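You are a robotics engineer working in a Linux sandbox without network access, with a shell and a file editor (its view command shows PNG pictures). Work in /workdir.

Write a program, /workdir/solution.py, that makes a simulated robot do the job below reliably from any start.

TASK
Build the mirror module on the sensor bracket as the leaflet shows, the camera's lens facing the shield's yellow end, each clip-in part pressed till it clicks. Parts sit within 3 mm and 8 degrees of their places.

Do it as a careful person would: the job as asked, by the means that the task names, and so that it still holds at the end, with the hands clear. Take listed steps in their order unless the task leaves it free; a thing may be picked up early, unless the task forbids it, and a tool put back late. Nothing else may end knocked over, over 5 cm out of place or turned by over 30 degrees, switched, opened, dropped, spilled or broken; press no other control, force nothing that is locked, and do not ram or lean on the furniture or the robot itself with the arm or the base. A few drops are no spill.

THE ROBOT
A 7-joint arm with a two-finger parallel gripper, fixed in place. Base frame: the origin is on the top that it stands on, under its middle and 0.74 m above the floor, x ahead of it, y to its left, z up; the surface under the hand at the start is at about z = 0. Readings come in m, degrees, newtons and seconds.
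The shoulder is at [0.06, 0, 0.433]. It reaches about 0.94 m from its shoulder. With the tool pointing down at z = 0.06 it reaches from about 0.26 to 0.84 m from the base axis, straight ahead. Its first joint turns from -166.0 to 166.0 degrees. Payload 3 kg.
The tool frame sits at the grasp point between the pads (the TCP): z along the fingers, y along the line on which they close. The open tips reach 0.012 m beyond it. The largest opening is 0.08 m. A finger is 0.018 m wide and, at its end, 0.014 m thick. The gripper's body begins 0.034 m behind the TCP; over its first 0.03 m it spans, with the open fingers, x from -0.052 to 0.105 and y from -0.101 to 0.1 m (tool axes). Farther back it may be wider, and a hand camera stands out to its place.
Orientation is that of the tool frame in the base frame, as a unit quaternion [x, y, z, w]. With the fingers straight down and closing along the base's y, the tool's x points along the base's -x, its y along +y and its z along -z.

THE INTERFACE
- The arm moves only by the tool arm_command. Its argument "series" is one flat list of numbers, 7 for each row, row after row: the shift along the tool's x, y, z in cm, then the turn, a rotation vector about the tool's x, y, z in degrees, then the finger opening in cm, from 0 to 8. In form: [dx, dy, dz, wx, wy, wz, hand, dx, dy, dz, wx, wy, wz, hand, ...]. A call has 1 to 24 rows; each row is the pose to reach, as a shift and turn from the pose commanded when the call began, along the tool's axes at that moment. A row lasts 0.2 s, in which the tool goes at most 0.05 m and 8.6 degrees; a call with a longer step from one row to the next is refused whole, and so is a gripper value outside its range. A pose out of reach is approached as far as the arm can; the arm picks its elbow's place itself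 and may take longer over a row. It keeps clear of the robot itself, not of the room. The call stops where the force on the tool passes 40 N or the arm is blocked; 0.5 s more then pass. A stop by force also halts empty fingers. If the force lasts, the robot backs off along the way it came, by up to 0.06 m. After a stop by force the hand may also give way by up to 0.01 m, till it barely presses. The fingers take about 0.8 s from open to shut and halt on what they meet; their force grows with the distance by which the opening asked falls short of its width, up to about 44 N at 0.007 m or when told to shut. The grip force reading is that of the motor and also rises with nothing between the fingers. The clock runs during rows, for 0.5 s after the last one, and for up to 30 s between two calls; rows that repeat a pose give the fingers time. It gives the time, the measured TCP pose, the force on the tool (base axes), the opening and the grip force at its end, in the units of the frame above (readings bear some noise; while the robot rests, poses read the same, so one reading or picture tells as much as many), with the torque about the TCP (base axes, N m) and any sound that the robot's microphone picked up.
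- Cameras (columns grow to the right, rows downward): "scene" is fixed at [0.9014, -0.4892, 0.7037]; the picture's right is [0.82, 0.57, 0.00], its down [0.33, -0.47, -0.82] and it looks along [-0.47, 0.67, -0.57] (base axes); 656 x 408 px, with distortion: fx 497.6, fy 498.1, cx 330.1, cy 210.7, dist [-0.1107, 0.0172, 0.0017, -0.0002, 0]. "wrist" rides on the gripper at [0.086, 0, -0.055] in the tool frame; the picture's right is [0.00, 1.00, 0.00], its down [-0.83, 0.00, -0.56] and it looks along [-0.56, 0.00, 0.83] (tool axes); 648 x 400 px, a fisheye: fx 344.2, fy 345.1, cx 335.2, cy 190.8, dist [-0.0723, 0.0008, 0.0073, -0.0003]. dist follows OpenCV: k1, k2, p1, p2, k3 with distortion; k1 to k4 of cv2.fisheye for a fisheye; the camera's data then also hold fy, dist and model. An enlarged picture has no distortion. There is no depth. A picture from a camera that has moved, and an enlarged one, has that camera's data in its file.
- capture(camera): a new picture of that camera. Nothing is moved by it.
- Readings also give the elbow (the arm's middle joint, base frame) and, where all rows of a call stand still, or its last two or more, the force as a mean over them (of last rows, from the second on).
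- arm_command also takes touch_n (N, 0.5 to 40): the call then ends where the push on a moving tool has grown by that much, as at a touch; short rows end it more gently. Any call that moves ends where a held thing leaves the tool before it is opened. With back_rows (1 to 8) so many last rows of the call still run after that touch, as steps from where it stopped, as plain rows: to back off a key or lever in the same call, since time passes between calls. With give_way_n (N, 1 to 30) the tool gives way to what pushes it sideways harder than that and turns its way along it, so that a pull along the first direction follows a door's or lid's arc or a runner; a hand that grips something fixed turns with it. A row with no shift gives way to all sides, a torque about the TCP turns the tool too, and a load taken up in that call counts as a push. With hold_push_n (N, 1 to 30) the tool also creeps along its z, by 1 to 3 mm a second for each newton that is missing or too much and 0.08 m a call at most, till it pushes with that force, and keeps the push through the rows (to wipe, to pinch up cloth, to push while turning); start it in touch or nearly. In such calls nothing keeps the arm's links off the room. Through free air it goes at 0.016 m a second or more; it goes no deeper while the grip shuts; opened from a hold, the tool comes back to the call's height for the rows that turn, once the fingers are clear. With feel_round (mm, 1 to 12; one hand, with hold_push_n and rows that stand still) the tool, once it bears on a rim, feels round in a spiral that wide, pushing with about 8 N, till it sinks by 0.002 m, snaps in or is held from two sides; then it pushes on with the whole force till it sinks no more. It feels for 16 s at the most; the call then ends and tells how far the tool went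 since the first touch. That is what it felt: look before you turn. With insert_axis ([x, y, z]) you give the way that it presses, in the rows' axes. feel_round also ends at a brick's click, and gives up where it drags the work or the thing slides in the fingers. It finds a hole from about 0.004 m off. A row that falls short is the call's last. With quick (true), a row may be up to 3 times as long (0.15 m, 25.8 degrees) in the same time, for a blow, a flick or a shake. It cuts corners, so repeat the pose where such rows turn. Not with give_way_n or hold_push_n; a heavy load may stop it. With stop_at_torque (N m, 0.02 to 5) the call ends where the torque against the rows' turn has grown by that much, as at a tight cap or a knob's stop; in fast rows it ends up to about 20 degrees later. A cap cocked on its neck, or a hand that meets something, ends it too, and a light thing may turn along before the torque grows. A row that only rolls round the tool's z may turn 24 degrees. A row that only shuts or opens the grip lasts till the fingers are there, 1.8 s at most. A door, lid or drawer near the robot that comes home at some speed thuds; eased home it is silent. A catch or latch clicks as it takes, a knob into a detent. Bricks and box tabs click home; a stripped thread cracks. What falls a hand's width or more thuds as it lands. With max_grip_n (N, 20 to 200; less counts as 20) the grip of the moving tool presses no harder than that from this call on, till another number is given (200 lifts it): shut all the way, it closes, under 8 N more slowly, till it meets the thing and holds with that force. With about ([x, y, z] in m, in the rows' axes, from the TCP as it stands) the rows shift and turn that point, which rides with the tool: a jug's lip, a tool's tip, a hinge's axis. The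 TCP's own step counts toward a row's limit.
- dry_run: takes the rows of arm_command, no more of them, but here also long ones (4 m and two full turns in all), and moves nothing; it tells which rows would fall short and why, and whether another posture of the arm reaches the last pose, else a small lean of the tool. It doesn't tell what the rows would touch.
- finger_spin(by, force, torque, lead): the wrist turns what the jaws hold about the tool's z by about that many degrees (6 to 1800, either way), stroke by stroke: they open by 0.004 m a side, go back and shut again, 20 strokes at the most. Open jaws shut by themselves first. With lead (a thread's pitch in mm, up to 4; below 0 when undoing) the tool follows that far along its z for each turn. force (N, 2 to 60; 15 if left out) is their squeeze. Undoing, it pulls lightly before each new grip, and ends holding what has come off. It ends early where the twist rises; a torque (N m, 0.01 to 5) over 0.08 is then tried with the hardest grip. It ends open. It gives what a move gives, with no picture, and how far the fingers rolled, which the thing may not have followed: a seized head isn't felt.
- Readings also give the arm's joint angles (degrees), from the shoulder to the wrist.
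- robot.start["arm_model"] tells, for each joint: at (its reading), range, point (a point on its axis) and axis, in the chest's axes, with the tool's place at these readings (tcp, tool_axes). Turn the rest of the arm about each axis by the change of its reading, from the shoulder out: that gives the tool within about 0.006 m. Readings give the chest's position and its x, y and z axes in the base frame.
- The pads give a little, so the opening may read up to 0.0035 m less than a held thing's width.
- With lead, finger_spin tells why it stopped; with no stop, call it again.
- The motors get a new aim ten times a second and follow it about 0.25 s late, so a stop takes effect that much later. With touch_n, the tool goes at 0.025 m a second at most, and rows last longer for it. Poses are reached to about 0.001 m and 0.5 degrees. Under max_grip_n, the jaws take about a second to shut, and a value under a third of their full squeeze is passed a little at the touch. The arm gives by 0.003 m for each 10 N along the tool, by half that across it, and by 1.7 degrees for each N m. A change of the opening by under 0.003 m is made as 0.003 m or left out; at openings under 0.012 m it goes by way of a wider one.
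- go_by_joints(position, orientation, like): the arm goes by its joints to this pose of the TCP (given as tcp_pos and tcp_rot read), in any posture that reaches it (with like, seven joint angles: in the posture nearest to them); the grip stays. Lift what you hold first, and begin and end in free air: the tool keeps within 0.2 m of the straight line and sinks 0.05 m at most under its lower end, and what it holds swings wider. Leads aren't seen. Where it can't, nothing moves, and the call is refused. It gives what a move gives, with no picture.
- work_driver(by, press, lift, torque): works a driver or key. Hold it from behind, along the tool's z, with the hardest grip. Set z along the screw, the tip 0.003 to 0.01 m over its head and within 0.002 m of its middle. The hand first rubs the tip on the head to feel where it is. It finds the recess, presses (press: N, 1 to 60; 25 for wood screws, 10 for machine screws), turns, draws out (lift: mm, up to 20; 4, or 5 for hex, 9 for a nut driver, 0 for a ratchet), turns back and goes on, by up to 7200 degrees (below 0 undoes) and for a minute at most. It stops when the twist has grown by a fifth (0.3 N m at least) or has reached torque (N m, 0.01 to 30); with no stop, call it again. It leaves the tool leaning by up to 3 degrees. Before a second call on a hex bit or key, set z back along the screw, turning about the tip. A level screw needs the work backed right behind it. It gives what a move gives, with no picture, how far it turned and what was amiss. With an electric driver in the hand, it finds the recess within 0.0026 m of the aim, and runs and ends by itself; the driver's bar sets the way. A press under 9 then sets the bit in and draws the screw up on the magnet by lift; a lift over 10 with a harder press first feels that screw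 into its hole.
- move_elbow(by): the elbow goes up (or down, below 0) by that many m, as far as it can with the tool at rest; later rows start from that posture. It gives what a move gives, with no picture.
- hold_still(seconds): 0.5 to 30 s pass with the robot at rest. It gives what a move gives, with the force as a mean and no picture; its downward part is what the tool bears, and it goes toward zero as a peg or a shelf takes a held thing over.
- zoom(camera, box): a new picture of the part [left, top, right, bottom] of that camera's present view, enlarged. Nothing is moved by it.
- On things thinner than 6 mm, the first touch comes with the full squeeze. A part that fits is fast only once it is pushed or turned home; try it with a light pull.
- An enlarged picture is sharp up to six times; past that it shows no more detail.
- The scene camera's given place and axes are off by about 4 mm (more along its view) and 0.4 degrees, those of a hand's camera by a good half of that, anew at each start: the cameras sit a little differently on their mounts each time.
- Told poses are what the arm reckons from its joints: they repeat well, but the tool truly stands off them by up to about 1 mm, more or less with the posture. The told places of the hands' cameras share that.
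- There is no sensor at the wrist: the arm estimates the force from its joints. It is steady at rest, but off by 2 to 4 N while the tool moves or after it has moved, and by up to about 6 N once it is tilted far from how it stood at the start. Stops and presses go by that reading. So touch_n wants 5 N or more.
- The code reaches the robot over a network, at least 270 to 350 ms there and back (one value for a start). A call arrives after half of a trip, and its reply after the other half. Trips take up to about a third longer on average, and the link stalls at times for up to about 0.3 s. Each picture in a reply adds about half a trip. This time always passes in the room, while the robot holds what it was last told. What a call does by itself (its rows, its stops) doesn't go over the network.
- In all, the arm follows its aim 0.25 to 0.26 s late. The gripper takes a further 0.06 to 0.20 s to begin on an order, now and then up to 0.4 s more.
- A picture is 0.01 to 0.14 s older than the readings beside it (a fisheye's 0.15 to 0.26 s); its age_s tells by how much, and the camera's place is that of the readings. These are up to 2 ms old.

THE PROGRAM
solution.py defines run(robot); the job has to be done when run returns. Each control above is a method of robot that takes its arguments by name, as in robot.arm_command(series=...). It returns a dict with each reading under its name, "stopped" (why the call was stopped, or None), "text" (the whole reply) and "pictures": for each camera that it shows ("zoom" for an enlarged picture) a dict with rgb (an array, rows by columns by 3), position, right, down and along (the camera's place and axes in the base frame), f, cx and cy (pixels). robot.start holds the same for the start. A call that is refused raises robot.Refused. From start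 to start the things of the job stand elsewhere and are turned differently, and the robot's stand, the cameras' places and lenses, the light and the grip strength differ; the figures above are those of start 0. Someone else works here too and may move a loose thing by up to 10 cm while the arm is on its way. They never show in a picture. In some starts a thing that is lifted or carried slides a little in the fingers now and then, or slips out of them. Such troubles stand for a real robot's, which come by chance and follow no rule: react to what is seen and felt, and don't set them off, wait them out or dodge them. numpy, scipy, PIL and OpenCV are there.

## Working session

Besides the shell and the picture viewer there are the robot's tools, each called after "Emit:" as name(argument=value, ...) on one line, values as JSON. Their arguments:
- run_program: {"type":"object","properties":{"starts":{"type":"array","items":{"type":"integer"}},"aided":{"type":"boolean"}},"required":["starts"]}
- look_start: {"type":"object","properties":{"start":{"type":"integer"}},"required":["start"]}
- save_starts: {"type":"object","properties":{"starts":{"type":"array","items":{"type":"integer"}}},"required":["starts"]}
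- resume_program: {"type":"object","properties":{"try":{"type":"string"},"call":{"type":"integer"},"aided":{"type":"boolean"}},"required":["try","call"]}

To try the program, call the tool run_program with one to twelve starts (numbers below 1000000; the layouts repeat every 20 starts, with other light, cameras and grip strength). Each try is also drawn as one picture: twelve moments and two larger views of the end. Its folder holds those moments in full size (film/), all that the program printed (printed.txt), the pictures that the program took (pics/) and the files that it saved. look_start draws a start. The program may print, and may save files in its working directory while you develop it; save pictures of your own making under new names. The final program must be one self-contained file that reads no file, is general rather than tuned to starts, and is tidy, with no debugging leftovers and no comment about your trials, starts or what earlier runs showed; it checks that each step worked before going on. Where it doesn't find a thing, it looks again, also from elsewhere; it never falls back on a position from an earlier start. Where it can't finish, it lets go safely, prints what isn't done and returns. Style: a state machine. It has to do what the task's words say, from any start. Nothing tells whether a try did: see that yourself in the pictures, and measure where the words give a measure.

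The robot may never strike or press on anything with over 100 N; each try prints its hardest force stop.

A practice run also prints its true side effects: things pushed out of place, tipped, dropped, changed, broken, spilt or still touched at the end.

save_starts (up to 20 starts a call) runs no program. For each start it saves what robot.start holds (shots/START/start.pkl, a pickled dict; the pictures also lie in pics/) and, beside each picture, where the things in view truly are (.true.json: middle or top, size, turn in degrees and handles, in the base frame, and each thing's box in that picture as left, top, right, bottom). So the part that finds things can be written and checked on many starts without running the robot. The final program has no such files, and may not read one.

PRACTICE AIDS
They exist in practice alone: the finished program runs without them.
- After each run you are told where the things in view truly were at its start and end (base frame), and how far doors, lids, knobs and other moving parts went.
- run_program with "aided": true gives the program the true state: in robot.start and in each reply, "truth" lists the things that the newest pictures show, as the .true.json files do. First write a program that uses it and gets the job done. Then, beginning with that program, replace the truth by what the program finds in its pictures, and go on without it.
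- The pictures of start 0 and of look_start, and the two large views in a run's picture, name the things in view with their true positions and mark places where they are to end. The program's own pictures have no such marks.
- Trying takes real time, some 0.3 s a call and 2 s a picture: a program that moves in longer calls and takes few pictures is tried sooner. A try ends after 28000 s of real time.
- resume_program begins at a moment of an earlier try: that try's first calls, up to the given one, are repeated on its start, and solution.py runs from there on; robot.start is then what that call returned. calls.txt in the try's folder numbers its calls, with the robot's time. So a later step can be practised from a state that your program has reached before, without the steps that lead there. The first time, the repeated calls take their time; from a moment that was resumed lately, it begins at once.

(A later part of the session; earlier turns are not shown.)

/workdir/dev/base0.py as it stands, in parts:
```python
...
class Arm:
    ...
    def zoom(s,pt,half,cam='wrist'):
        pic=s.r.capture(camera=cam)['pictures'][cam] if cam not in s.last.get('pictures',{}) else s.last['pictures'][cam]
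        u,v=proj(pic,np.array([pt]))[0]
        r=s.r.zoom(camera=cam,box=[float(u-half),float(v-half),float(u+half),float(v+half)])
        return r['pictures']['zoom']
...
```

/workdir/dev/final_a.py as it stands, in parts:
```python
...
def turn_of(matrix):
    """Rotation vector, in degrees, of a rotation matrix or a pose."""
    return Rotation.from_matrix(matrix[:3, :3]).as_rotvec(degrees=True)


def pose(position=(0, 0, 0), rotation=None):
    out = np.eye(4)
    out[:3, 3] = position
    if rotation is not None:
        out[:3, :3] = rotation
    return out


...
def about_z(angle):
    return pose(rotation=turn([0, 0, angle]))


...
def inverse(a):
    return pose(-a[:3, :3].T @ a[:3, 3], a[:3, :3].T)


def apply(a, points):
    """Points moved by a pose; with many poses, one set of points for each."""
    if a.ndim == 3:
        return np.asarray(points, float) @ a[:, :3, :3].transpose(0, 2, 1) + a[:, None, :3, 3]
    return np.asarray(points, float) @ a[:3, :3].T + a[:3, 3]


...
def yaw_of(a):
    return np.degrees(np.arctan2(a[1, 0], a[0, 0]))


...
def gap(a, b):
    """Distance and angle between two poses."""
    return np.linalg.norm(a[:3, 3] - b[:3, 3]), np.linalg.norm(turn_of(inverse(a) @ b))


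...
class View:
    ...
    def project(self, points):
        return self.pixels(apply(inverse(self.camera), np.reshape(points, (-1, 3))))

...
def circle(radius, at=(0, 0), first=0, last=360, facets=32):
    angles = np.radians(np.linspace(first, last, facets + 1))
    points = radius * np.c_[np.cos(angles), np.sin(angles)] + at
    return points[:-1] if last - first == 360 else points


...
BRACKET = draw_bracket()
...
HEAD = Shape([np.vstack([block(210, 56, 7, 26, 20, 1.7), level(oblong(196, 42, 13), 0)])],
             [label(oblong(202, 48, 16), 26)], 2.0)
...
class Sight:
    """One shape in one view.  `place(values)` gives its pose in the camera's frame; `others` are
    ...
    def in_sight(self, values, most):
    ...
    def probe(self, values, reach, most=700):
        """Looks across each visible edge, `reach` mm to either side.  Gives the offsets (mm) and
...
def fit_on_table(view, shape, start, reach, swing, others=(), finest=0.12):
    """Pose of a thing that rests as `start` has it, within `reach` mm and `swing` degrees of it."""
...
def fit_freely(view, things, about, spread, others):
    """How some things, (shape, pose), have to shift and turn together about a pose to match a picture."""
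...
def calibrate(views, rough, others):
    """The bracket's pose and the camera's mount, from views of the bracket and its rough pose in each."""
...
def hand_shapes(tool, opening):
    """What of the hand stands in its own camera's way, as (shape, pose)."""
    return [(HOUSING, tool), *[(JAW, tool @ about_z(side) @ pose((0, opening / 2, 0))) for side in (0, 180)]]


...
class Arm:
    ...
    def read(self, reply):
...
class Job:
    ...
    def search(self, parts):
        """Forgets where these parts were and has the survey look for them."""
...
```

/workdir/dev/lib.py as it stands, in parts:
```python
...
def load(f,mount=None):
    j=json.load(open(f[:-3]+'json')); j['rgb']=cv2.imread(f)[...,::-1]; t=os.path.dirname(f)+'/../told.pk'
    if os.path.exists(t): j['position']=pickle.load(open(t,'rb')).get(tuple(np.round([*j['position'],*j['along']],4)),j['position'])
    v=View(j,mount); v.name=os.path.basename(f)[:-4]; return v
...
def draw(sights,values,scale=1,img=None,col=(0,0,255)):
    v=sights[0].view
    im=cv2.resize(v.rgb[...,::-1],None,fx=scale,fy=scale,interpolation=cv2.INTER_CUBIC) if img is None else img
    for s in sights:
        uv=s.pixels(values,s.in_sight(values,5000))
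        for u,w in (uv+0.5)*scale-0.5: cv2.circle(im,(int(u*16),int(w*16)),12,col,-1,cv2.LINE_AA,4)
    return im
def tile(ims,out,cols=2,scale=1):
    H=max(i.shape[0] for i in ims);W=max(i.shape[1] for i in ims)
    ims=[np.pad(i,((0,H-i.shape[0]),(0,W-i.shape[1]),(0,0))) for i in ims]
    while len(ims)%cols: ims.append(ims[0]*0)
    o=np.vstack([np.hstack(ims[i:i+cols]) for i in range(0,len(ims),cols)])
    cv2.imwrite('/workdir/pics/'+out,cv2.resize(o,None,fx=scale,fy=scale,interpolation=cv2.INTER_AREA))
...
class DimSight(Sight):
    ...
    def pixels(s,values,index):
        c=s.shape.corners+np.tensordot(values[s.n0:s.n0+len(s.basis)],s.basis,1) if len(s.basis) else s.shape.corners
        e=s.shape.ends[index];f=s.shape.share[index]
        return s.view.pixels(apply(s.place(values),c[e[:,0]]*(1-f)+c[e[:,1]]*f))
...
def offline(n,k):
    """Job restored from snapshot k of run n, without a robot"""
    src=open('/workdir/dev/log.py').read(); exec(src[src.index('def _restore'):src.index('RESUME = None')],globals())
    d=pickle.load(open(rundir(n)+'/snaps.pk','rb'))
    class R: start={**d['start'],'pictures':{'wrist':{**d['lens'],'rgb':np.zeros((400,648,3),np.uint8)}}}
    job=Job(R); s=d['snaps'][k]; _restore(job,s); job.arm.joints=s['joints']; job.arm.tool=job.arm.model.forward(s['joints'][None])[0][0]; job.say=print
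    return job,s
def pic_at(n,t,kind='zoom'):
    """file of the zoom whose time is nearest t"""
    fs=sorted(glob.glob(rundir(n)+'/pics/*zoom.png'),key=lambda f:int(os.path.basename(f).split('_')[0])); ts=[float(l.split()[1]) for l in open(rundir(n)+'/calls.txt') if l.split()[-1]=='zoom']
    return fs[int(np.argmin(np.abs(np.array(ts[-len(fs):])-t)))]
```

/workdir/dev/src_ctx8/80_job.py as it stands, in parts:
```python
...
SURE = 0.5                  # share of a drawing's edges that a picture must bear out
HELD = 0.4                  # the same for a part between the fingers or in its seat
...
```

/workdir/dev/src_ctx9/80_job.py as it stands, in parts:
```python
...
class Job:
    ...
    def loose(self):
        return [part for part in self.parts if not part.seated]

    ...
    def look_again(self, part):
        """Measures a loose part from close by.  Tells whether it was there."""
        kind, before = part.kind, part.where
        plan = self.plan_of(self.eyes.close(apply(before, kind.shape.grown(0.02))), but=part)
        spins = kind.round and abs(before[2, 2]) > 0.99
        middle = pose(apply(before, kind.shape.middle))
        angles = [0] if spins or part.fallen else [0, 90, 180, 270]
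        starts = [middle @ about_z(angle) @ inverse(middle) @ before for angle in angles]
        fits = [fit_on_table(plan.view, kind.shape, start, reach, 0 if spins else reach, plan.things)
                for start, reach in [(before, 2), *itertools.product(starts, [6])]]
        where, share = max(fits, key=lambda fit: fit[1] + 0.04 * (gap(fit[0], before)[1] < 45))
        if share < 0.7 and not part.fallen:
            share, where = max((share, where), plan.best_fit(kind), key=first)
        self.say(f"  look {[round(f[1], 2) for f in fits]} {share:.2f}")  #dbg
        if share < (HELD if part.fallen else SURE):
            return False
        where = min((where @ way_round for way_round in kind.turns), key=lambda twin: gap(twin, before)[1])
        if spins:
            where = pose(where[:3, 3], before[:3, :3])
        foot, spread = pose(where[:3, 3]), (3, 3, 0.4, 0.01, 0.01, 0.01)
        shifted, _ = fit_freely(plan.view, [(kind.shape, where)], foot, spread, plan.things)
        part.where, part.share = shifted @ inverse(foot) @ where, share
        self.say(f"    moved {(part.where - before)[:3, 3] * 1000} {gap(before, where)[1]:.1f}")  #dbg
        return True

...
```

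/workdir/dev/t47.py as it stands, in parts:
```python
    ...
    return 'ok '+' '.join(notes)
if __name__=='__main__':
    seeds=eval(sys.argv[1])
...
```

```bash
cd /workdir && cat src/40_find.py | sed -n 1,106p; sed -n 60,79p src/25_models.py; sed -n 1,100p src/27_parts.py; sed -n 138,170p src/27_parts.py; grep -n "def best_fit" -A25 src/45_bench.py
```

```text
# ------------------------------------------------------------------------ finding the bracket

def plan_view(view, height, cell, reach=1.0):
    """A picture laid onto a level plane round the robot: [x, y] cells, and which ones it shows."""
    axis = np.arange(-reach, reach, cell)
    grid = np.stack([*np.meshgrid(axis, axis, indexing="ij"), np.full((len(axis),) * 2, height)], axis=-1)
    local = apply(inverse(view.camera), grid.reshape(-1, 3))
    pixels = view.pixels(local)
    shown = view.shows(pixels) & (local[:, 2] > 0.45 * np.linalg.norm(local, axis=1))
    return sample(view.slopes(0.9)[0], pixels.reshape(len(axis), -1, 2)), shown.reshape(len(axis), -1), axis


def greenness(rgb):
    logs = np.log(rgb + 8.0)
    return logs[..., 1] - (logs[..., 0] + logs[..., 2]) / 2


def bracket_guesses(view, count=3):
    """Likely poses of the bracket, but for half a turn: a green rim round a grey plate."""
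    cell = 0.005
    (low, shown, axis), (high, _, _) = plan_view(view, 0.01, cell), plan_view(view, DECK * MM, cell)
    neutral = np.median(greenness(low)[shown]) if shown.any() else 0
    low, high = (np.where(shown, np.clip(greenness(m) - neutral, -0.15, 0.3), 0).astype(np.float32)
                 for m in (low, high))
    x, y = np.meshgrid(*[np.arange(-34, 35) * cell / MM] * 2, indexing="ij")
    scores, yaws = [], np.arange(0, 180, 5)
    for yaw in yaws:
        c, s = np.cos(np.radians(yaw)), np.sin(np.radians(yaw))
        u, v = np.abs(c * x + s * y), np.abs(c * y - s * x)
        rim = (u < 108) & (v < 110) & ((u > 84) | (v > 100))
        plate, beyond = (u < 74) & (v < 90), (u < 130) & (v < 132) & ((u > 116) | (v > 118))
        inside, green, outside = (cv2.filter2D(m, -1, (k / k.sum()).astype(np.float32))
                                  for m, k in ((high, plate), (low, rim), (low, beyond)))
        scores.append(np.minimum(green - inside, green - outside) + 0.3 * (green - inside))
    best, which = np.max(scores, axis=0), np.argmax(scores, axis=0)
    best[np.hypot(*np.meshgrid(axis, axis)) > 0.85] = 0
    guesses = []
    for _ in range(count):
        i, j = np.unravel_index(np.argmax(best), best.shape)
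        if best[i, j] > 0.05:
            guesses.append(pose((axis[i], axis[j], 0)) @ about_z(yaws[which[i, j]]))
        best[max(i - 20, 0):i + 20, max(j - 20, 0):j + 20] = 0
    return guesses


def slid(start, values):
    """A pose slid and turned on the table by (x, y in mm, yaw) about its own origin."""
    return pose(start[:3, 3] + [values[0] * MM, values[1] * MM, 0], turn([0, 0, values[2]]) @ start[:3, :3])


def fit_on_table(view, shape, start, reach, swing, others=(), finest=0.12):
    """Pose of a thing that rests as `start` has it, within `reach` mm and `swing` degrees of it."""
    back = inverse(view.camera)
    sights = [Sight(view, shape, lambda v: back @ slid(start, v), others)]
    lever = np.linalg.norm(shape.high - shape.low) / 2 / MM
    values = np.zeros(3)
    while reach > 1:
        values = sweep(sights, values, (reach, reach, swing), 1.3 * reach + np.radians(swing) * lever)
        reach, swing = reach / 3, swing / 3
    widths = [w for w in (0.8, 0.4, 0.2, 0.12) if w >= finest]
    values, share = settle(sights, values, (10, 10, 20), widths, prior=values)
    return slid(start, values), share


def fit_freely(view, things, about, spread, others):
    """How some things, (shape, pose), have to shift and turn together about a pose to match a picture."""
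    def placer(where):
        return lambda values: back @ nudge(values) @ inverse(about) @ where

    back = inverse(view.camera) @ about
    sights = [Sight(view, shape, placer(where), [*others, *things[:k], *things[k + 1:]])
              for k, (shape, where) in enumerate(things)]
    values, share = settle(sights, np.zeros(6), spread)
    return about @ nudge(values), share


def fit_held(view, shape, tool, in_hand, hand):
    """Pose, in the tool's frame, of a part that may have slid or swung between the pads."""
    pads = pose((0, 0, PAD))
    back, start = inverse(view.camera) @ tool @ pads, inverse(pads) @ in_hand
    sights = [Sight(view, shape, lambda v: back @ nudge(v) @ start, hand)]
    lever = np.linalg.norm(shape.high - shape.low) / 2 / MM
    spread = (2, 0.4, 2, 0.6, 3, 0.6)
    fits = [settle(sights, np.zeros(6), spread)]
    for swing in (0, -8, 8, -18, 18):
        values = np.array([0, 0, 2, 0, swing, 0.0])
        for scale in (1, 0.3):
            values = sweep(sights, values, scale * np.array([7, 0, 7, 0, 6, 0]), scale * (9 + 0.1 * lever))
        fits.append(settle(sights, values, spread, prior=values))
    values, share = max(fits, key=lambda fit: fit[1] - 0.004 * np.linalg.norm(fit[0][:3]) - 0.006 * abs(fit[0][4]))
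    return pads @ nudge(values) @ start, share


def calibrate(views, rough, others):
    """The bracket's pose and the camera's mount, from views of the bracket and its rough pose in each."""
    bracket = rough[0]

    def placer(view, k):
        return lambda v: inverse(view.told @ nudge(v[3:9])) @ slid(bracket, v[:3] + v[9 + 3 * k:12 + 3 * k])

    sights = [Sight(view, BRACKET, placer(view, k), hand) for k, (view, hand) in enumerate(zip(views, others))]
    own = [[*(where - bracket)[:2, 3] / MM, wrap(yaw_of(where) - yaw_of(bracket))] for where in rough]
    spread = [20, 20, 5, 3, 3, 3, 0.4, 0.4, 0.4] + [0.2, 0.2, 0.04] * len(views)
    values, share = settle(sights, np.r_[np.zeros(9), np.ravel(own)], spread, (1.2, 0.8, 0.4, 0.2, 0.12))
    return slid(bracket, values[:3]), nudge(values[3:9]), share

def draw_stem():
    return Shape([block(33.6, 25.6, 0, 11.1), block(33.6, 25.6, 11.1, 18, 2, 3), block(18, 16, 18, 48, 4.8),
                  block(26, 21.2, 48, 52, 3.6), block(16, 12, 52, 61, 2, 1.8)])


BRACKET = draw_bracket()
CAMERA = draw_camera()
SHIELD = draw_shield()
STEM = draw_stem()
HUMIDITY = Shape([rounded(28, 18, 17, 2, 1)], [label(oblong(2.1, 10.1, 0, (x, 0)), 17) for x in range(-8, 9, 4)], 0.8)
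LENS = Shape([puck(16, 12)], step=0.8)
LIGHT = Shape([puck(20, 16)], [label(circle(14), 16)], 1.0)
COVER = Shape([block(56, 130, 0, 36, 4.2, 3)],
              [label(oblong(32.1, 2.5, 0, (0, y)), 36) for y in range(-30, 31, 10)], 1.6)
HEAD = Shape([np.vstack([block(210, 56, 7, 26, 20, 1.7), level(oblong(196, 42, 13), 0)])],
             [label(oblong(202, 48, 16), 26)], 2.0)

CUBE = Shape([block(100, 100, 0, 100)], step=2)
LEAFLET = Shape([np.array([[x, y, z] for x in (-211, 211) for y, z in ((-97, 0), (40, 266), (97, 0))])], step=10)


# ------------------------------------------------------------------------------------ the parts

SURE = 0.5                  # share of a drawing's edges that a picture must bear out
HELD = 0.4                  # the same for a part between the fingers or in its seat
PLAIN = 0.62                # the share that leaves no doubt
PAD = 3 * MM                # the middle of the pads lies this far beyond the TCP
X, Y = about_z(-90), np.eye(4)          # frames whose y is the line along which the jaws close


def upright(height):
    """The same for closing on a part's foot and top."""
    return pose((0, 0, height / 2 * MM)) @ about_x(90)


class Grips(namedtuple("Grips", "tools widths spans costs")):
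    """Poses of the tool in a part's frame, each with the part's width between the pads, the width
    that the fingers have to pass, and a cost."""

    @classmethod
    def listed(cls, rows):
        return cls(*map(np.array, zip(*rows)))

    @classmethod
    def of(cls, shape, pinches):
        """`pinches` are (frame, width, {place along the face: cost}, {height: cost})."""
        found = []
        for frame, width, places, heights in pinches:
            span = max(width * MM, np.ptp(apply(inverse(frame), shape.hull)[:, 1]))
            for (along, cost), (height, more) in itertools.product(places.items(), heights.items()):
                pads = frame @ pose((-along * MM, 0, height * MM))
                for pitch, side in itertools.product(np.arange(0, 360, 6), (0, 180)):
                    tool = pads @ about_y(pitch) @ about_z(side) @ DOWN @ pose((0, 0, -PAD))
                    found.append((tool, width * MM, span, cost + more))
        return cls.listed(found)


class Kind:
    """What the leaflet and the drawings tell of a part.  `turns` is the number of ways round that
    it fits, `depth` how far it sinks into its seat and `lever` how far off its middle it may be
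    pressed.  It comes upright or in one of the `lying` ways; to be turned over it may also be put
    in the `tumbled` ways and held by `spare` pinches."""

    def __init__(self, name, shape, tone, turns, depth, pinches, spare, tumbled=(), lying=(), clicks=True, lever=20):
        self.name, self.shape, self.tone, self.clicks = name, shape, tone, clicks
        self.turns = [about_z(360 * k / turns) for k in range(turns)]
        self.round = turns > 4
        self.depth, self.lever = depth * MM, lever * MM
        self.grips = Grips.of(shape, pinches)
        self.pinches = pinches + [(frame, width, off_middle(places), off_middle(heights))
                                  for frame, width, places, heights in spare]
        self.rests = [self.resting(rotation) for rotation in (np.eye(4), *lying)]
        self.all_rests = self.rests + [self.resting(rotation) for rotation in tumbled]
        self.radius = np.linalg.norm((shape.hull - shape.middle)[:, :2], axis=1).max()

    @cached_property
    def all_grips(self):
        return Grips.of(self.shape, self.pinches)

    def resting(self, rotation):
        """The part turned like this and set down, its middle over the origin."""
        middle = apply(rotation, self.shape.middle)
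        return pose((-middle[0], -middle[1], -apply(rotation, self.shape.hull)[:, 2].min())) @ rotation

    def at_rest(self, where):
        """The pose, of those in which the part comes, that is all but the same as this one; or None."""
        for rest, way_round in itertools.product(self.rests, self.turns):
            turned = where @ way_round @ inverse(rest)
            exact = pose(turned[:3, 3] * [1, 1, 0]) @ about_z(yaw_of(turned)) @ rest
            if self.alike(exact, where, 2 * MM, 4):
                return exact
        return None

    def askew(self, tools):
        """Which of these poses of the tool hold the part too far off its middle to press it home."""
        return np.linalg.norm(apply(tools, [[0, 0, PAD]])[..., 0, :2], axis=-1) > self.lever

    def apart(self, a, b):
        """Distance of the part's middle and least angle between two of its poses."""
        distance = np.linalg.norm(apply(a, self.shape.middle) - apply(b, self.shape.middle))
        if self.round:
            return distance, np.degrees(np.arccos(np.clip(a[:3, 2] @ b[:3, 2], -1, 1)))
        return distance, min(gap(a @ way_round, b)[1] for way_round in self.turns)

    def alike(self, a, b, distance, angle):
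        return np.all(np.less(self.apart(a, b), (distance, angle)))


def both_ways(costs):
    return {sign * along: cost for along, cost in costs.items() for sign in (1, -1)}


def off_middle(places):
    """Costs of some places for a spare pinch: the nearer to an edge, the higher."""
    return {place: 1.5 + 2 * abs(place - np.mean(places)) / max(np.ptp(places), 1) for place in places}


ON_SIDE, ON_END, FACE_DOWN = about_y(90), about_x(90), about_x(180)

    [(Y, 25.6, (-10, 0, 10), (6,))],
    lying=[about_x(93), about_y(95)])
MIRROR_HEAD = Kind(
    "mirror head", HEAD, "dark", 2, 9,
    [(Y, 56, both_ways({0: 0, 25: 1, 55: 3, 78: 5}), {16: 0, 20: 0.4})],
    [(Y, 56, (-86, -30, 30, 86), (10, 16)), (upright(26), 26, (-88, -30, 30, 88), (-16, 16))],
    [ON_SIDE, ON_END, FACE_DOWN], lever=6)

LEAFLET_STEPS = [(LANE_CAMERA, CAMERA_AT, DECK), (GLARE_SHIELD, SHIELD_AT, DECK),
                 (HUMIDITY_SENSOR, HUMIDITY_AT, DECK), (SENSOR_LENS, LENS_AT, DECK),
                 (LIGHT_SENSOR, LENS_AT, DECK + 12), (SENSOR_COVER, (-43, 25), DECK),
                 (SENSOR_COVER, (43, 25), DECK), (MIRROR_STEM, BUTTON_AT, DECK),
                 (MIRROR_HEAD, BUTTON_AT, DECK + 52)]


class Part:
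    """One of the loose things.  `where` is None while its place isn't known; a part counts as
    `fallen` from when it is lost till it is seen to lie on the bench in the way that it came.
    `share` tells how well a picture has borne its place out."""

    def __init__(self, kind):
        self.kind, self.where, self.seated, self.fallen, self.share = kind, None, False, False, 0

    def to_beat(self):
        """The share that a fit needs to give this part a new place."""
        return SURE if self.where is None else self.share + 0.03

    def covers(self, point):
        """Whether the part is thought to lie at this point."""
        if self.where is None:
            return False
        return self.kind.shape.distance(apply(inverse(self.where), [point]), np.zeros(1), 1.0)[0] < 3 * MM

140:    def best_fit(self, kind):
141-        """(share of its edges that are borne out, pose) of the likeliest place of a part."""
142-        tried, best = [], (0.0, None)
143-        for _, guess in self.guesses(kind):
144-            if len(tried) < 6 + 3 * len(kind.rests) and not any(kind.alike(guess, other, 0.012, 25) for other in tried):
145-                tried.append(guess)
146-                best = max(best, self.fit(kind, guess, 6, 0 if kind.round else 10), key=first)
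147-        return best
148-
149-    def fit(self, kind, guess, reach, swing):
150-        where, share = fit_on_table(self.view, kind.shape, guess, reach, swing, self.things, 0.2)
151-        hidden = self.shadow(kind.shape, where) > 0
152-        whole = hidden.any() and self.framed[hidden].mean() > 0.6 and self.shown[hidden].mean() > 0.45
153-        return share * whole, where
154-
155-
156-def first(pair):
157-    return pair[0]
158-
159-
160-class Bench:
161-    """What the pictures have shown of the bench top, in cells of a centimetre."""
162-
163-    def __init__(self, bracket):
164-        self.bracket, self.points = bracket, bench_points(bracket, 5)
165-        self.table, self.card = np.zeros((2, *self.points.shape[:2]), bool)
```

```bash
cd /workdir && cat > dev/t54.py <<'E'
# replay look_again on 42.131's head
exec(open('/workdir/dev/lib.py').read())
runs=pickle.load(open('/workdir/dev/layruns.pk','rb'))
d='runs/042_start131'; job=offline(runs[11],0)[0]; B=job.room.bracket
F=sorted(glob.glob(d+'/pics/*zoom.png')); V=[load(f) for f in F[:3]]
hands=[hand_shapes(v.camera@inverse(job.eyes.place),0.08) for v in V]
B,mount,share=calibrate(V,[fit_on_table(v,BRACKET,B,8,3,h,0.4)[0] for v,h in zip(V,hands)],hands)
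print(share,mount[:3,3]*1000,turn_of(mount))
top=load(d+'/pics/330_zoom.png',mount); w,q=fit_on_table(top,HEAD,pose((0.813,0.357,0))@about_z(72),6,6); print('top',q,w[:3,3],yaw_of(w))
ims=[draw([Sight(top,HEAD,lambda v:inverse(top.camera)@w)],np.zeros(3))]
for n in (326,333):
    v=load(d+f'/pics/{n}_zoom.png',mount)
    for r in (2,6):
        a,q=fit_on_table(v,HEAD,w,r,r); print(n,r,'share %.2f'%q,(a-w)[:3,3]*1000,yaw_of(a)-yaw_of(w))
    a2,q2=fit_freely(v,[(HEAD,a)],a,(3,3,0.4,.01,.01,.01),[]); print('  z free %.2f'%q2,(a2-w)[:3,3]*1000)
    a3,q3=fit_freely(v,[(HEAD,a)],a,(3,3,1,.5,.5,.5),[]); print('  all free %.2f'%q3,(a3-w)[:3,3]*1000,turn_of(inverse(a)@a3))
    s=Sight(v,HEAD,lambda _:inverse(v.camera)@a); idx=s.in_sight(np.zeros(3),700)
    off,st,_,px=s.probe(np.zeros(3),0.66); ok=np.max(st*(np.abs(off)<2*np.maximum(.12,.6*px)[:,None]),axis=1)
    im=v.rgb[...,::-1].copy()
    for (u,t),o in zip(s.pixels(np.zeros(3),idx),ok): cv2.circle(im,(int(u),int(t)),1,(0,255,0) if o>.5 else (0,0,255),-1)
    ims.append(im)
tile(ims[:2],'h131b.png',2,1.2)
E
OMP_NUM_THREADS=1 python3 dev/t54.py; cat runs/0*/log.txt | awk '/== /{k=$3" "$4} /  look \[/{if(k ~ /mirror head/) print $NF}' | sort -n | tr '\n' ' '
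```

```text
0.7317522620863032 [ 0.036 -0.489  0.041] [-0.104  0.129 -0.076]
top 0.8803714462387737 [0.812 0.355 0.   ] 72.07537233287259
326 2 share 0.34 [1.163 0.456 0.   ] -0.10972292074478673
326 6 share 0.34 [1.163 0.456 0.   ] -0.10972292074478673
  z free 0.65 [ 0.532 -0.206  0.931]
  all free 0.68 [0.533 0.019 1.018] [ 0.071 -0.166  0.1  ]
333 2 share 0.35 [0.514 0.32  0.   ] 0.11076065044930772
333 6 share 0.35 [0.514 0.32  0.   ] 0.11076065044930772
  z free 0.64 [ 0.628 -0.4    0.856]
  all free 0.69 [ 0.74  -0.196  0.918] [ 0.021 -0.165 -0.109]
0.39 0.40 0.41 0.43 0.44 0.44 0.44 0.45 0.46 0.47 0.47 0.47 0.48 0.48 0.48 0.49 0.51 0.53 0.56 0.56 0.56 0.56 0.57 0.58 0.59 0.61 0.61 0.62 0.63 0.63 0.63 0.64 0.64 0.65 0.65 0.65 0.66 0.66 0.66 0.66 0.67 0.67 0.67 0.67 0.67 0.67 0.68 0.68 0.68 0.68 0.70 0.70 0.70 0.70 0.70 0.70 0.71 0.71 0.71 0.71 0.71 0.71 0.71 0.71 0.71 0.71 0.71 0.71 0.71 0.71 0.71 0.71 0.71 0.72 0.72 0.72 0.72 0.72 0.73 0.73 0.73 0.73 0.73 0.73 0.74 0.74 0.74 0.74 0.74 0.74 0.74 0.75 0.75 0.75 0.75 0.75 0.75 0.75 0.75 0.75 0.75 0.75 0.75 0.76 0.76 0.76 0.76 0.76 0.76 0.76 0.76 0.76 0.77 0.77 0.77 0.77 0.77 0.77 0.77 0.78 0.78 0.78 0.78 0.78 0.78 0.78 0.78 0.79 0.79 0.79 0.80 0.80 0.80 0.80 0.80 0.80 0.81 0.81 0.81 0.81 0.81 0.81 0.81 0.81 0.81 0.82 0.82 0.82 0.82 0.82 0.83 0.83 0.83 0.83 0.83 0.83 0.83 0.83 0.84 0.84 0.84 0.84 0.84 0.85 0.85 0.86 0.86 0.86 0.86 0.86 0.87 0.88 0.90 0.91 0.92 0.93 0.93 0.95 0.95 
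```

View /workdir/pics/h131b.png

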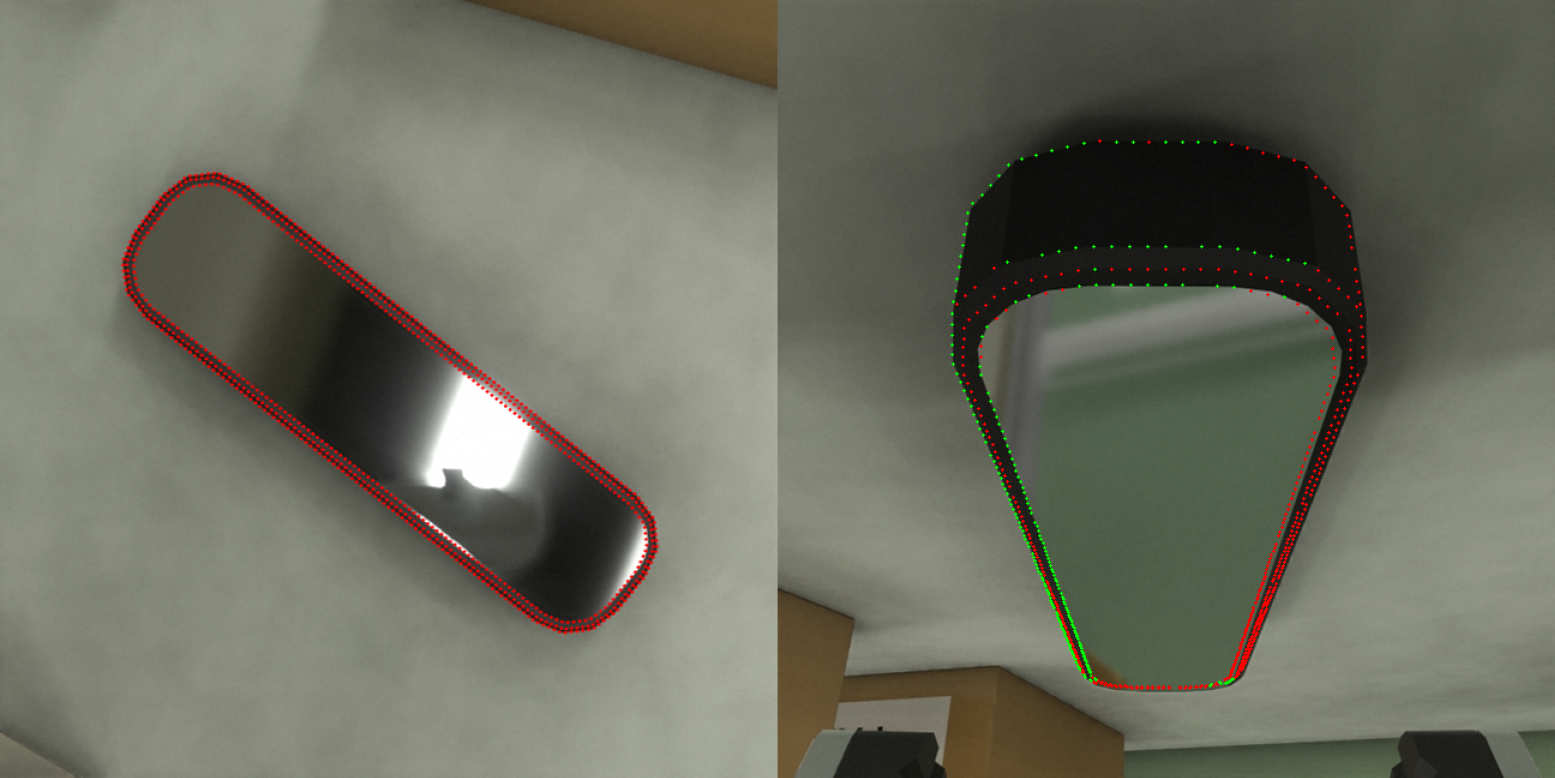

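```bash
cd /workdir
cp -r src dev/src_ctx10; cat > dev/t55.py <<'E'
# distribution of the shares that are tested against limits, per part, runs >= 31
import glob,re,collections,numpy as np
D=collections.defaultdict(list)
import sys
for f in sorted(glob.glob('/workdir/runs/0*/log.txt')):
    n=int(f.split('/')[-2][:3])
    if n<int(sys.argv[1]) or n==40: continue
    k=None; tag=f.split('/')[-2].replace('_start','.')
    for l in open(f):
        m=re.search(r'== (.*?):',l)
        if m: k=m[1]
        for name,pat in (('look',r'  look \[.*\] (\S+)'),('hand',r'in hand (\S+)'),('seat',r'  seat (0\.\d+)'),('check',r'  check (\S+)'),('examine',r'examine .* share (\S+)')):
            m=re.search(pat,l)
            if m: D[name,k].append((float(m[1]),tag))
for key in sorted(D,key=str):
    v=sorted(D[key]); a=np.array([x for x,_ in v])
    print(f'{key[0]:8}{str(key[1]):16} n={len(a):3} med {np.median(a):.2f} low',' '.join(f'{x:.2f}' for x in a[:14]))
E
python3 dev/t55.py 31; grep -n "refused" src/60_plan.py src/62_route.py
```

```text
check   glare shield     n= 72 med 0.59 low 0.45 0.46 0.47 0.47 0.48 0.51 0.54 0.55 0.55 0.56 0.57 0.57 0.57 0.58
check   humidity sensor  n= 73 med 0.90 low 0.75 0.76 0.79 0.79 0.79 0.81 0.81 0.82 0.82 0.83 0.84 0.84 0.84 0.84
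check   lane camera      n= 72 med 0.81 low 0.71 0.76 0.76 0.77 0.78 0.78 0.78 0.78 0.78 0.78 0.78 0.78 0.79 0.79
check   light sensor     n= 72 med 0.85 low 0.70 0.74 0.79 0.79 0.80 0.80 0.80 0.80 0.80 0.81 0.81 0.81 0.81 0.82
check   mirror head      n= 76 med 0.77 low 0.27 0.62 0.63 0.65 0.65 0.65 0.67 0.67 0.68 0.68 0.68 0.68 0.68 0.69
check   mirror stem      n= 70 med 0.67 low 0.60 0.60 0.61 0.61 0.61 0.62 0.64 0.64 0.64 0.64 0.65 0.65 0.65 0.65
check   sensor cover     n=143 med 0.86 low 0.81 0.81 0.81 0.81 0.81 0.81 0.82 0.82 0.82 0.82 0.82 0.82 0.82 0.83
check   sensor lens      n= 71 med 0.81 low 0.71 0.72 0.73 0.73 0.73 0.73 0.74 0.75 0.75 0.76 0.76 0.76 0.76 0.76
examine glare shield     n= 18 med 0.80 low 0.30 0.41 0.41 0.45 0.50 0.57 0.58 0.70 0.78 0.81 0.85 0.85 0.86 0.87
examine humidity sensor  n=  9 med 0.84 low 0.41 0.53 0.83 0.83 0.84 0.85 0.87 0.93 0.95
examine lane camera      n= 25 med 0.73 low 0.37 0.62 0.66 0.66 0.66 0.67 0.69 0.69 0.69 0.70 0.70 0.72 0.73 0.74
examine light sensor     n= 44 med 0.14 low 0.00 0.00 0.00 0.00 0.00 0.00 0.00 0.00 0.00 0.00 0.00 0.00 0.00 0.00
examine mirror head      n= 22 med 0.77 low 0.65 0.65 0.69 0.69 0.69 0.70 0.70 0.72 0.73 0.76 0.76 0.77 0.79 0.79
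examine mirror stem      n=  8 med 0.64 low 0.55 0.60 0.62 0.63 0.65 0.67 0.69 0.72
examine sensor cover     n= 28 med 0.88 low 0.00 0.00 0.34 0.34 0.38 0.75 0.79 0.85 0.86 0.86 0.87 0.87 0.87 0.88
examine sensor lens      n=  5 med 0.74 low 0.00 0.74 0.74 0.82 0.88
examine None             n=  9 med 0.24 low 0.00 0.00 0.00 0.00 0.24 0.31 0.31 0.33 0.92
hand    glare shield     n= 76 med 0.78 low 0.68 0.68 0.70 0.70 0.71 0.71 0.71 0.71 0.71 0.72 0.72 0.73 0.74 0.74
hand    humidity sensor  n= 74 med 0.89 low 0.84 0.84 0.84 0.84 0.85 0.85 0.85 0.85 0.85 0.85 0.85 0.86 0.86 0.86
hand    lane camera      n= 81 med 0.82 low 0.66 0.75 0.76 0.76 0.77 0.78 0.78 0.78 0.78 0.78 0.78 0.78 0.79 0.79
hand    light sensor     n= 79 med 0.84 low 0.72 0.79 0.79 0.80 0.80 0.81 0.81 0.81 0.81 0.82 0.82 0.82 0.82 0.82
hand    mirror head      n= 85 med 0.67 low 0.14 0.55 0.57 0.58 0.58 0.58 0.59 0.59 0.59 0.60 0.61 0.61 0.61 0.62
hand    mirror stem      n=174 med 0.69 low 0.52 0.52 0.52 0.53 0.54 0.54 0.54 0.54 0.55 0.55 0.55 0.56 0.56 0.56
hand    sensor cover     n=163 med 0.85 low 0.01 0.48 0.55 0.63 0.75 0.77 0.77 0.78 0.78 0.78 0.78 0.79 0.79 0.79
hand    sensor lens      n= 71 med 0.87 low 0.81 0.82 0.82 0.83 0.83 0.83 0.83 0.83 0.84 0.85 0.85 0.85 0.85 0.85
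look    glare shield     n= 99 med 0.77 low 0.00 0.09 0.10 0.53 0.62 0.68 0.69 0.70 0.71 0.71 0.71 0.72 0.72 0.72
look    humidity sensor  n= 85 med 0.91 low 0.79 0.80 0.85 0.85 0.85 0.85 0.86 0.86 0.86 0.86 0.87 0.87 0.87 0.87
look    lane camera      n= 99 med 0.81 low 0.01 0.03 0.03 0.03 0.59 0.64 0.65 0.65 0.66 0.68 0.71 0.73 0.75 0.75
look    light sensor     n= 85 med 0.81 low 0.01 0.10 0.30 0.69 0.71 0.71 0.71 0.73 0.73 0.73 0.73 0.73 0.73 0.74
look    mirror head      n=102 med 0.76 low 0.48 0.61 0.63 0.65 0.66 0.67 0.67 0.67 0.68 0.68 0.68 0.70 0.70 0.70
look    mirror stem      n=211 med 0.72 low 0.01 0.53 0.53 0.56 0.56 0.57 0.58 0.58 0.58 0.58 0.59 0.59 0.59 0.60
look    sensor cover     n=240 med 0.91 low 0.41 0.43 0.43 0.43 0.46 0.50 0.50 0.51 0.63 0.69 0.69 0.69 0.72 0.73
look    sensor lens      n= 75 med 0.81 low 0.69 0.71 0.72 0.72 0.73 0.74 0.74 0.74 0.74 0.75 0.75 0.75 0.76 0.76
seat    glare shield     n=144 med 0.81 low 0.66 0.67 0.68 0.69 0.70 0.70 0.71 0.71 0.71 0.72 0.72 0.73 0.73 0.73
seat    humidity sensor  n=146 med 0.71 low 0.49 0.51 0.51 0.53 0.53 0.53 0.54 0.57 0.57 0.58 0.59 0.59 0.60 0.61
seat    lane camera      n=144 med 0.73 low 0.58 0.62 0.63 0.64 0.65 0.66 0.66 0.67 0.67 0.68 0.68 0.68 0.68 0.68
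seat    light sensor     n=144 med 0.79 low 0.68 0.69 0.70 0.70 0.70 0.70 0.71 0.71 0.71 0.72 0.72 0.72 0.72 0.72
seat    mirror head      n=150 med 0.95 low 0.66 0.67 0.70 0.72 0.72 0.81 0.88 0.88 0.89 0.89 0.90 0.90 0.90 0.90
seat    mirror stem      n=140 med 0.72 low 0.52 0.58 0.61 0.63 0.63 0.64 0.64 0.64 0.65 0.65 0.65 0.66 0.66 0.66
seat    sensor cover     n=289 med 0.81 low 0.00 0.00 0.00 0.39 0.43 0.50 0.55 0.56 0.56 0.58 0.58 0.61 0.61 0.62
seat    sensor lens      n=142 med 0.81 low 0.61 0.69 0.73 0.73 0.73 0.74 0.74 0.74 0.75 0.76 0.76 0.76 0.76 0.76
src/60_plan.py:52:        self.refused = []
src/60_plan.py:67:        index = np.flatnonzero((lean < (50 if seat else 68)) & ~self.was_refused(tools))
src/60_plan.py:99:    def was_refused(self, tools):
src/60_plan.py:101:        for tool in self.refused:
```

```bash
cd /workdir && sed -n 95,106p src/60_plan.py; cat > dev/t56.py <<'E'
# replay the weak close looks of logged runs: old share, share with the height free, and what the log says next
exec(open('/workdir/dev/lib.py').read())
import re
from multiprocessing import Pool
def cases():
    for f in sorted(glob.glob('/workdir/runs/0*/log.txt')):
        d=os.path.dirname(f); tag=d.split('/')[-1].replace('_start','.')
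        if int(tag[:3])<24 or not os.path.exists(d+'/told.pk'): continue
        L=open(f).read().splitlines()
        for i,l in enumerate(L):
            m=re.search(r'^ *(\d+)   look \[.*\] (\S+)',l)
            if not m or float(m[2])>=float(sys.argv[1]): continue
            P=[x for x in L[max(i-6,0):i] if not x.startswith('      [')]
            if len(P)<2 or '== ' not in P[-1] or '-- snap' not in P[-2]: continue
            nxt=[x.strip() for x in L[i+1:i+14] if 'moved' in x or 'look [' in x][:3]
            yield tag,int(P[-2].split()[3]),re.search(r'== (.*?):',P[-1])[1],float(m[1]),float(m[2])
def one(c):
    tag,k,name,t,old=c
    job,s=offline(tag,k); v=load(pic_at(tag,t),job.eyes.mount)
    job.arm.tool=v.camera@inverse(job.eyes.place@job.eyes.mount)
    parts=[p for p in job.loose() if p.kind.name==name]
    part=min(parts,key=lambda p:np.linalg.norm(v.project(apply(p.where,[p.kind.shape.middle]))[0]-324))
    job.arm.opening=job.arm.width=0.08
    job.eyes.close=lambda pts:v; out=[]; job.say=out.append; before=part.where
    ok=job.look_again(part)
    im=draw([Sight(v,part.kind.shape,lambda _:inverse(v.camera)@part.where)],np.zeros(3)); im=cv2.resize(im,(200,200),interpolation=cv2.INTER_AREA)
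    new=out[0].split()[-1]
    cv2.putText(im,f'{tag[1:]} {old:.2f}>{new}',(2,14),0,0.5,(0,255,0) if ok else (0,0,255),1)
    return f'{tag} s{k} {name:15} fallen {int(part.fallen)} old {old:.2f} new {new} {ok} '+' '.join(o.strip() for o in out[1:]),im
if __name__=='__main__':
    C=sorted(cases(),key=lambda c:c[4])
    with Pool(os.cpu_count()) as p: R=p.map(one,C)
    for l,_ in R: print(l)
    tile([im for _,im in R][:48],'looks.png',8)
E
python3 - <<'E'
p='/workdir/src/80_job.py'; s=open(p).read()
old=s[s.index('        self.say(f"  look {[round'):s.index('        self.say(f"    moved {')]
new='''        foot, spread = pose(where[:3, 3]), (3, 3, 0.4, 0.01, 0.01, 0.01)        # the arm's height is a little off
        shifted, closer = fit_freely(plan.view, [(kind.shape, where)], foot, spread, plan.things)
        where, share = shifted @ inverse(foot) @ where, max(share, closer)
        self.say(f"  look {[round(f[1], 2) for f in fits]} {share:.2f}")  #dbg
        if share < (HELD if part.fallen else SURE):
            return False
        where = min((where @ way_round for way_round in kind.turns), key=lambda twin: gap(twin, before)[1])
        part.where, part.share = pose(where[:3, 3], before[:3, :3]) if spins else where, share
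'''
open(p,'w').write(s.replace(old,new))
E
nproc; time OMP_NUM_THREADS=1 python3 dev/t56.py 0.58
```

```text
            cramp = 0.6 * (1 - tight[left] / NEAR)**4 + 2 * ramp(tight[left], MM, 0)
            station.costs[left] = bother[left] + 0.5 * rank + strain + cramp + (1 - elbow_room[left] / NEAR)**2
        return station

    def was_refused(self, tools):
        out = np.zeros(len(tools), bool)
        for tool in self.refused:
            out |= np.all(np.abs(tools - tool)[:, :3] < [0.06, 0.06, 0.06, 0.006], axis=(1, 2))
        return out

    def any_way_round(self, part, where, grips, seat=False):
        """The station for the best of the ways round that the part fits.  Like grips are tried once."""
2
026.20 s69 mirror stem     fallen 0 old 0.00 new 0.02 False 
038.100 s2 glare shield    fallen 0 old 0.00 new 0.00 False 
035.74 s33 mirror stem     fallen 0 old 0.01 new 0.01 False 
035.76 s2 lane camera     fallen 0 old 0.01 new 0.01 False 
036.86 s0 lane camera     fallen 0 old 0.03 new 0.03 False 
037.96 s15 lane camera     fallen 1 old 0.03 new 0.04 False 
037.99 s0 lane camera     fallen 0 old 0.03 new 0.03 False 
037.93 s8 light sensor    fallen 0 old 0.10 new 0.04 False 
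039.93 s0 light sensor    fallen 0 old 0.30 new 0.30 False 
026.23 s66 sensor cover    fallen 1 old 0.40 new 0.41 True moved [ 1.666 -3.558 -0.207] 0.0
032.53 s19 sensor cover    fallen 0 old 0.41 new 0.89 True moved [0.26  0.009 1.008] 0.1
040.108 s49 sensor cover    fallen 1 old 0.41 new 0.67 True moved [ 0.757 -2.647 -0.735] 4.5
032.53 s14 sensor cover    fallen 0 old 0.43 new 0.89 True moved [0.327 0.068 0.967] 0.1
032.53 s15 sensor cover    fallen 0 old 0.43 new 0.88 True moved [ 0.341 -0.296  1.017] 0.1
032.53 s18 sensor cover    fallen 0 old 0.43 new 0.88 True moved [-0.014 -0.298  0.87 ] 0.1
032.53 s17 sensor cover    fallen 0 old 0.46 new 0.52 True moved [ -5.128 -29.244   0.665] 0.1
037.91 s22 mirror head     fallen 0 old 0.48 new 0.67 True moved [2.465 0.106 0.687] 0.1
032.53 s16 sensor cover    fallen 0 old 0.50 new 0.50 False 
032.53 s20 sensor cover    fallen 0 old 0.50 new 0.52 True moved [ -4.975 -29.391   0.635] 0.0
032.53 s21 sensor cover    fallen 0 old 0.51 new 0.51 True moved [-0.091  0.09   0.025] 0.0
026.23 s67 sensor cover    fallen 1 old 0.52 new 0.52 True moved [ 2.67  -7.038  0.265] 0.0
032.50 s28 mirror stem     fallen 0 old 0.53 new 0.65 True moved [-1.191  0.854  0.51 ] 0.1
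035.75 s16 mirror stem     fallen 0 old 0.53 new 0.53 True moved [0.127 0.408 0.079] 0.1
035.78 s14 glare shield    fallen 1 old 0.53 new 0.53 True moved [ 0.296  1.222 -0.015] 0.2
026.20 s63 mirror stem     fallen 0 old 0.54 new 0.59 True moved [-0.543  0.33   0.024] 3.1
025.15 s2 mirror stem     fallen 0 old 0.55 new 0.55 True moved [ 1.128  0.442 -0.064] 0.2
038.100 s23 mirror stem     fallen 0 old 0.56 new 0.56 True moved [-0.138 -0.11   0.277] 0.1
024.18 s2 glare shield    fallen 0 old 0.57 new 0.83 True moved [-0.479  1.12   1.037] 0.1
038.115 s16 mirror stem     fallen 0 old 0.57 new 0.57 True moved [ 0.084  0.1   -0.05 ] 0.0
real	0m12.773s
user	0m20.363s
sys	0m0.616s
```

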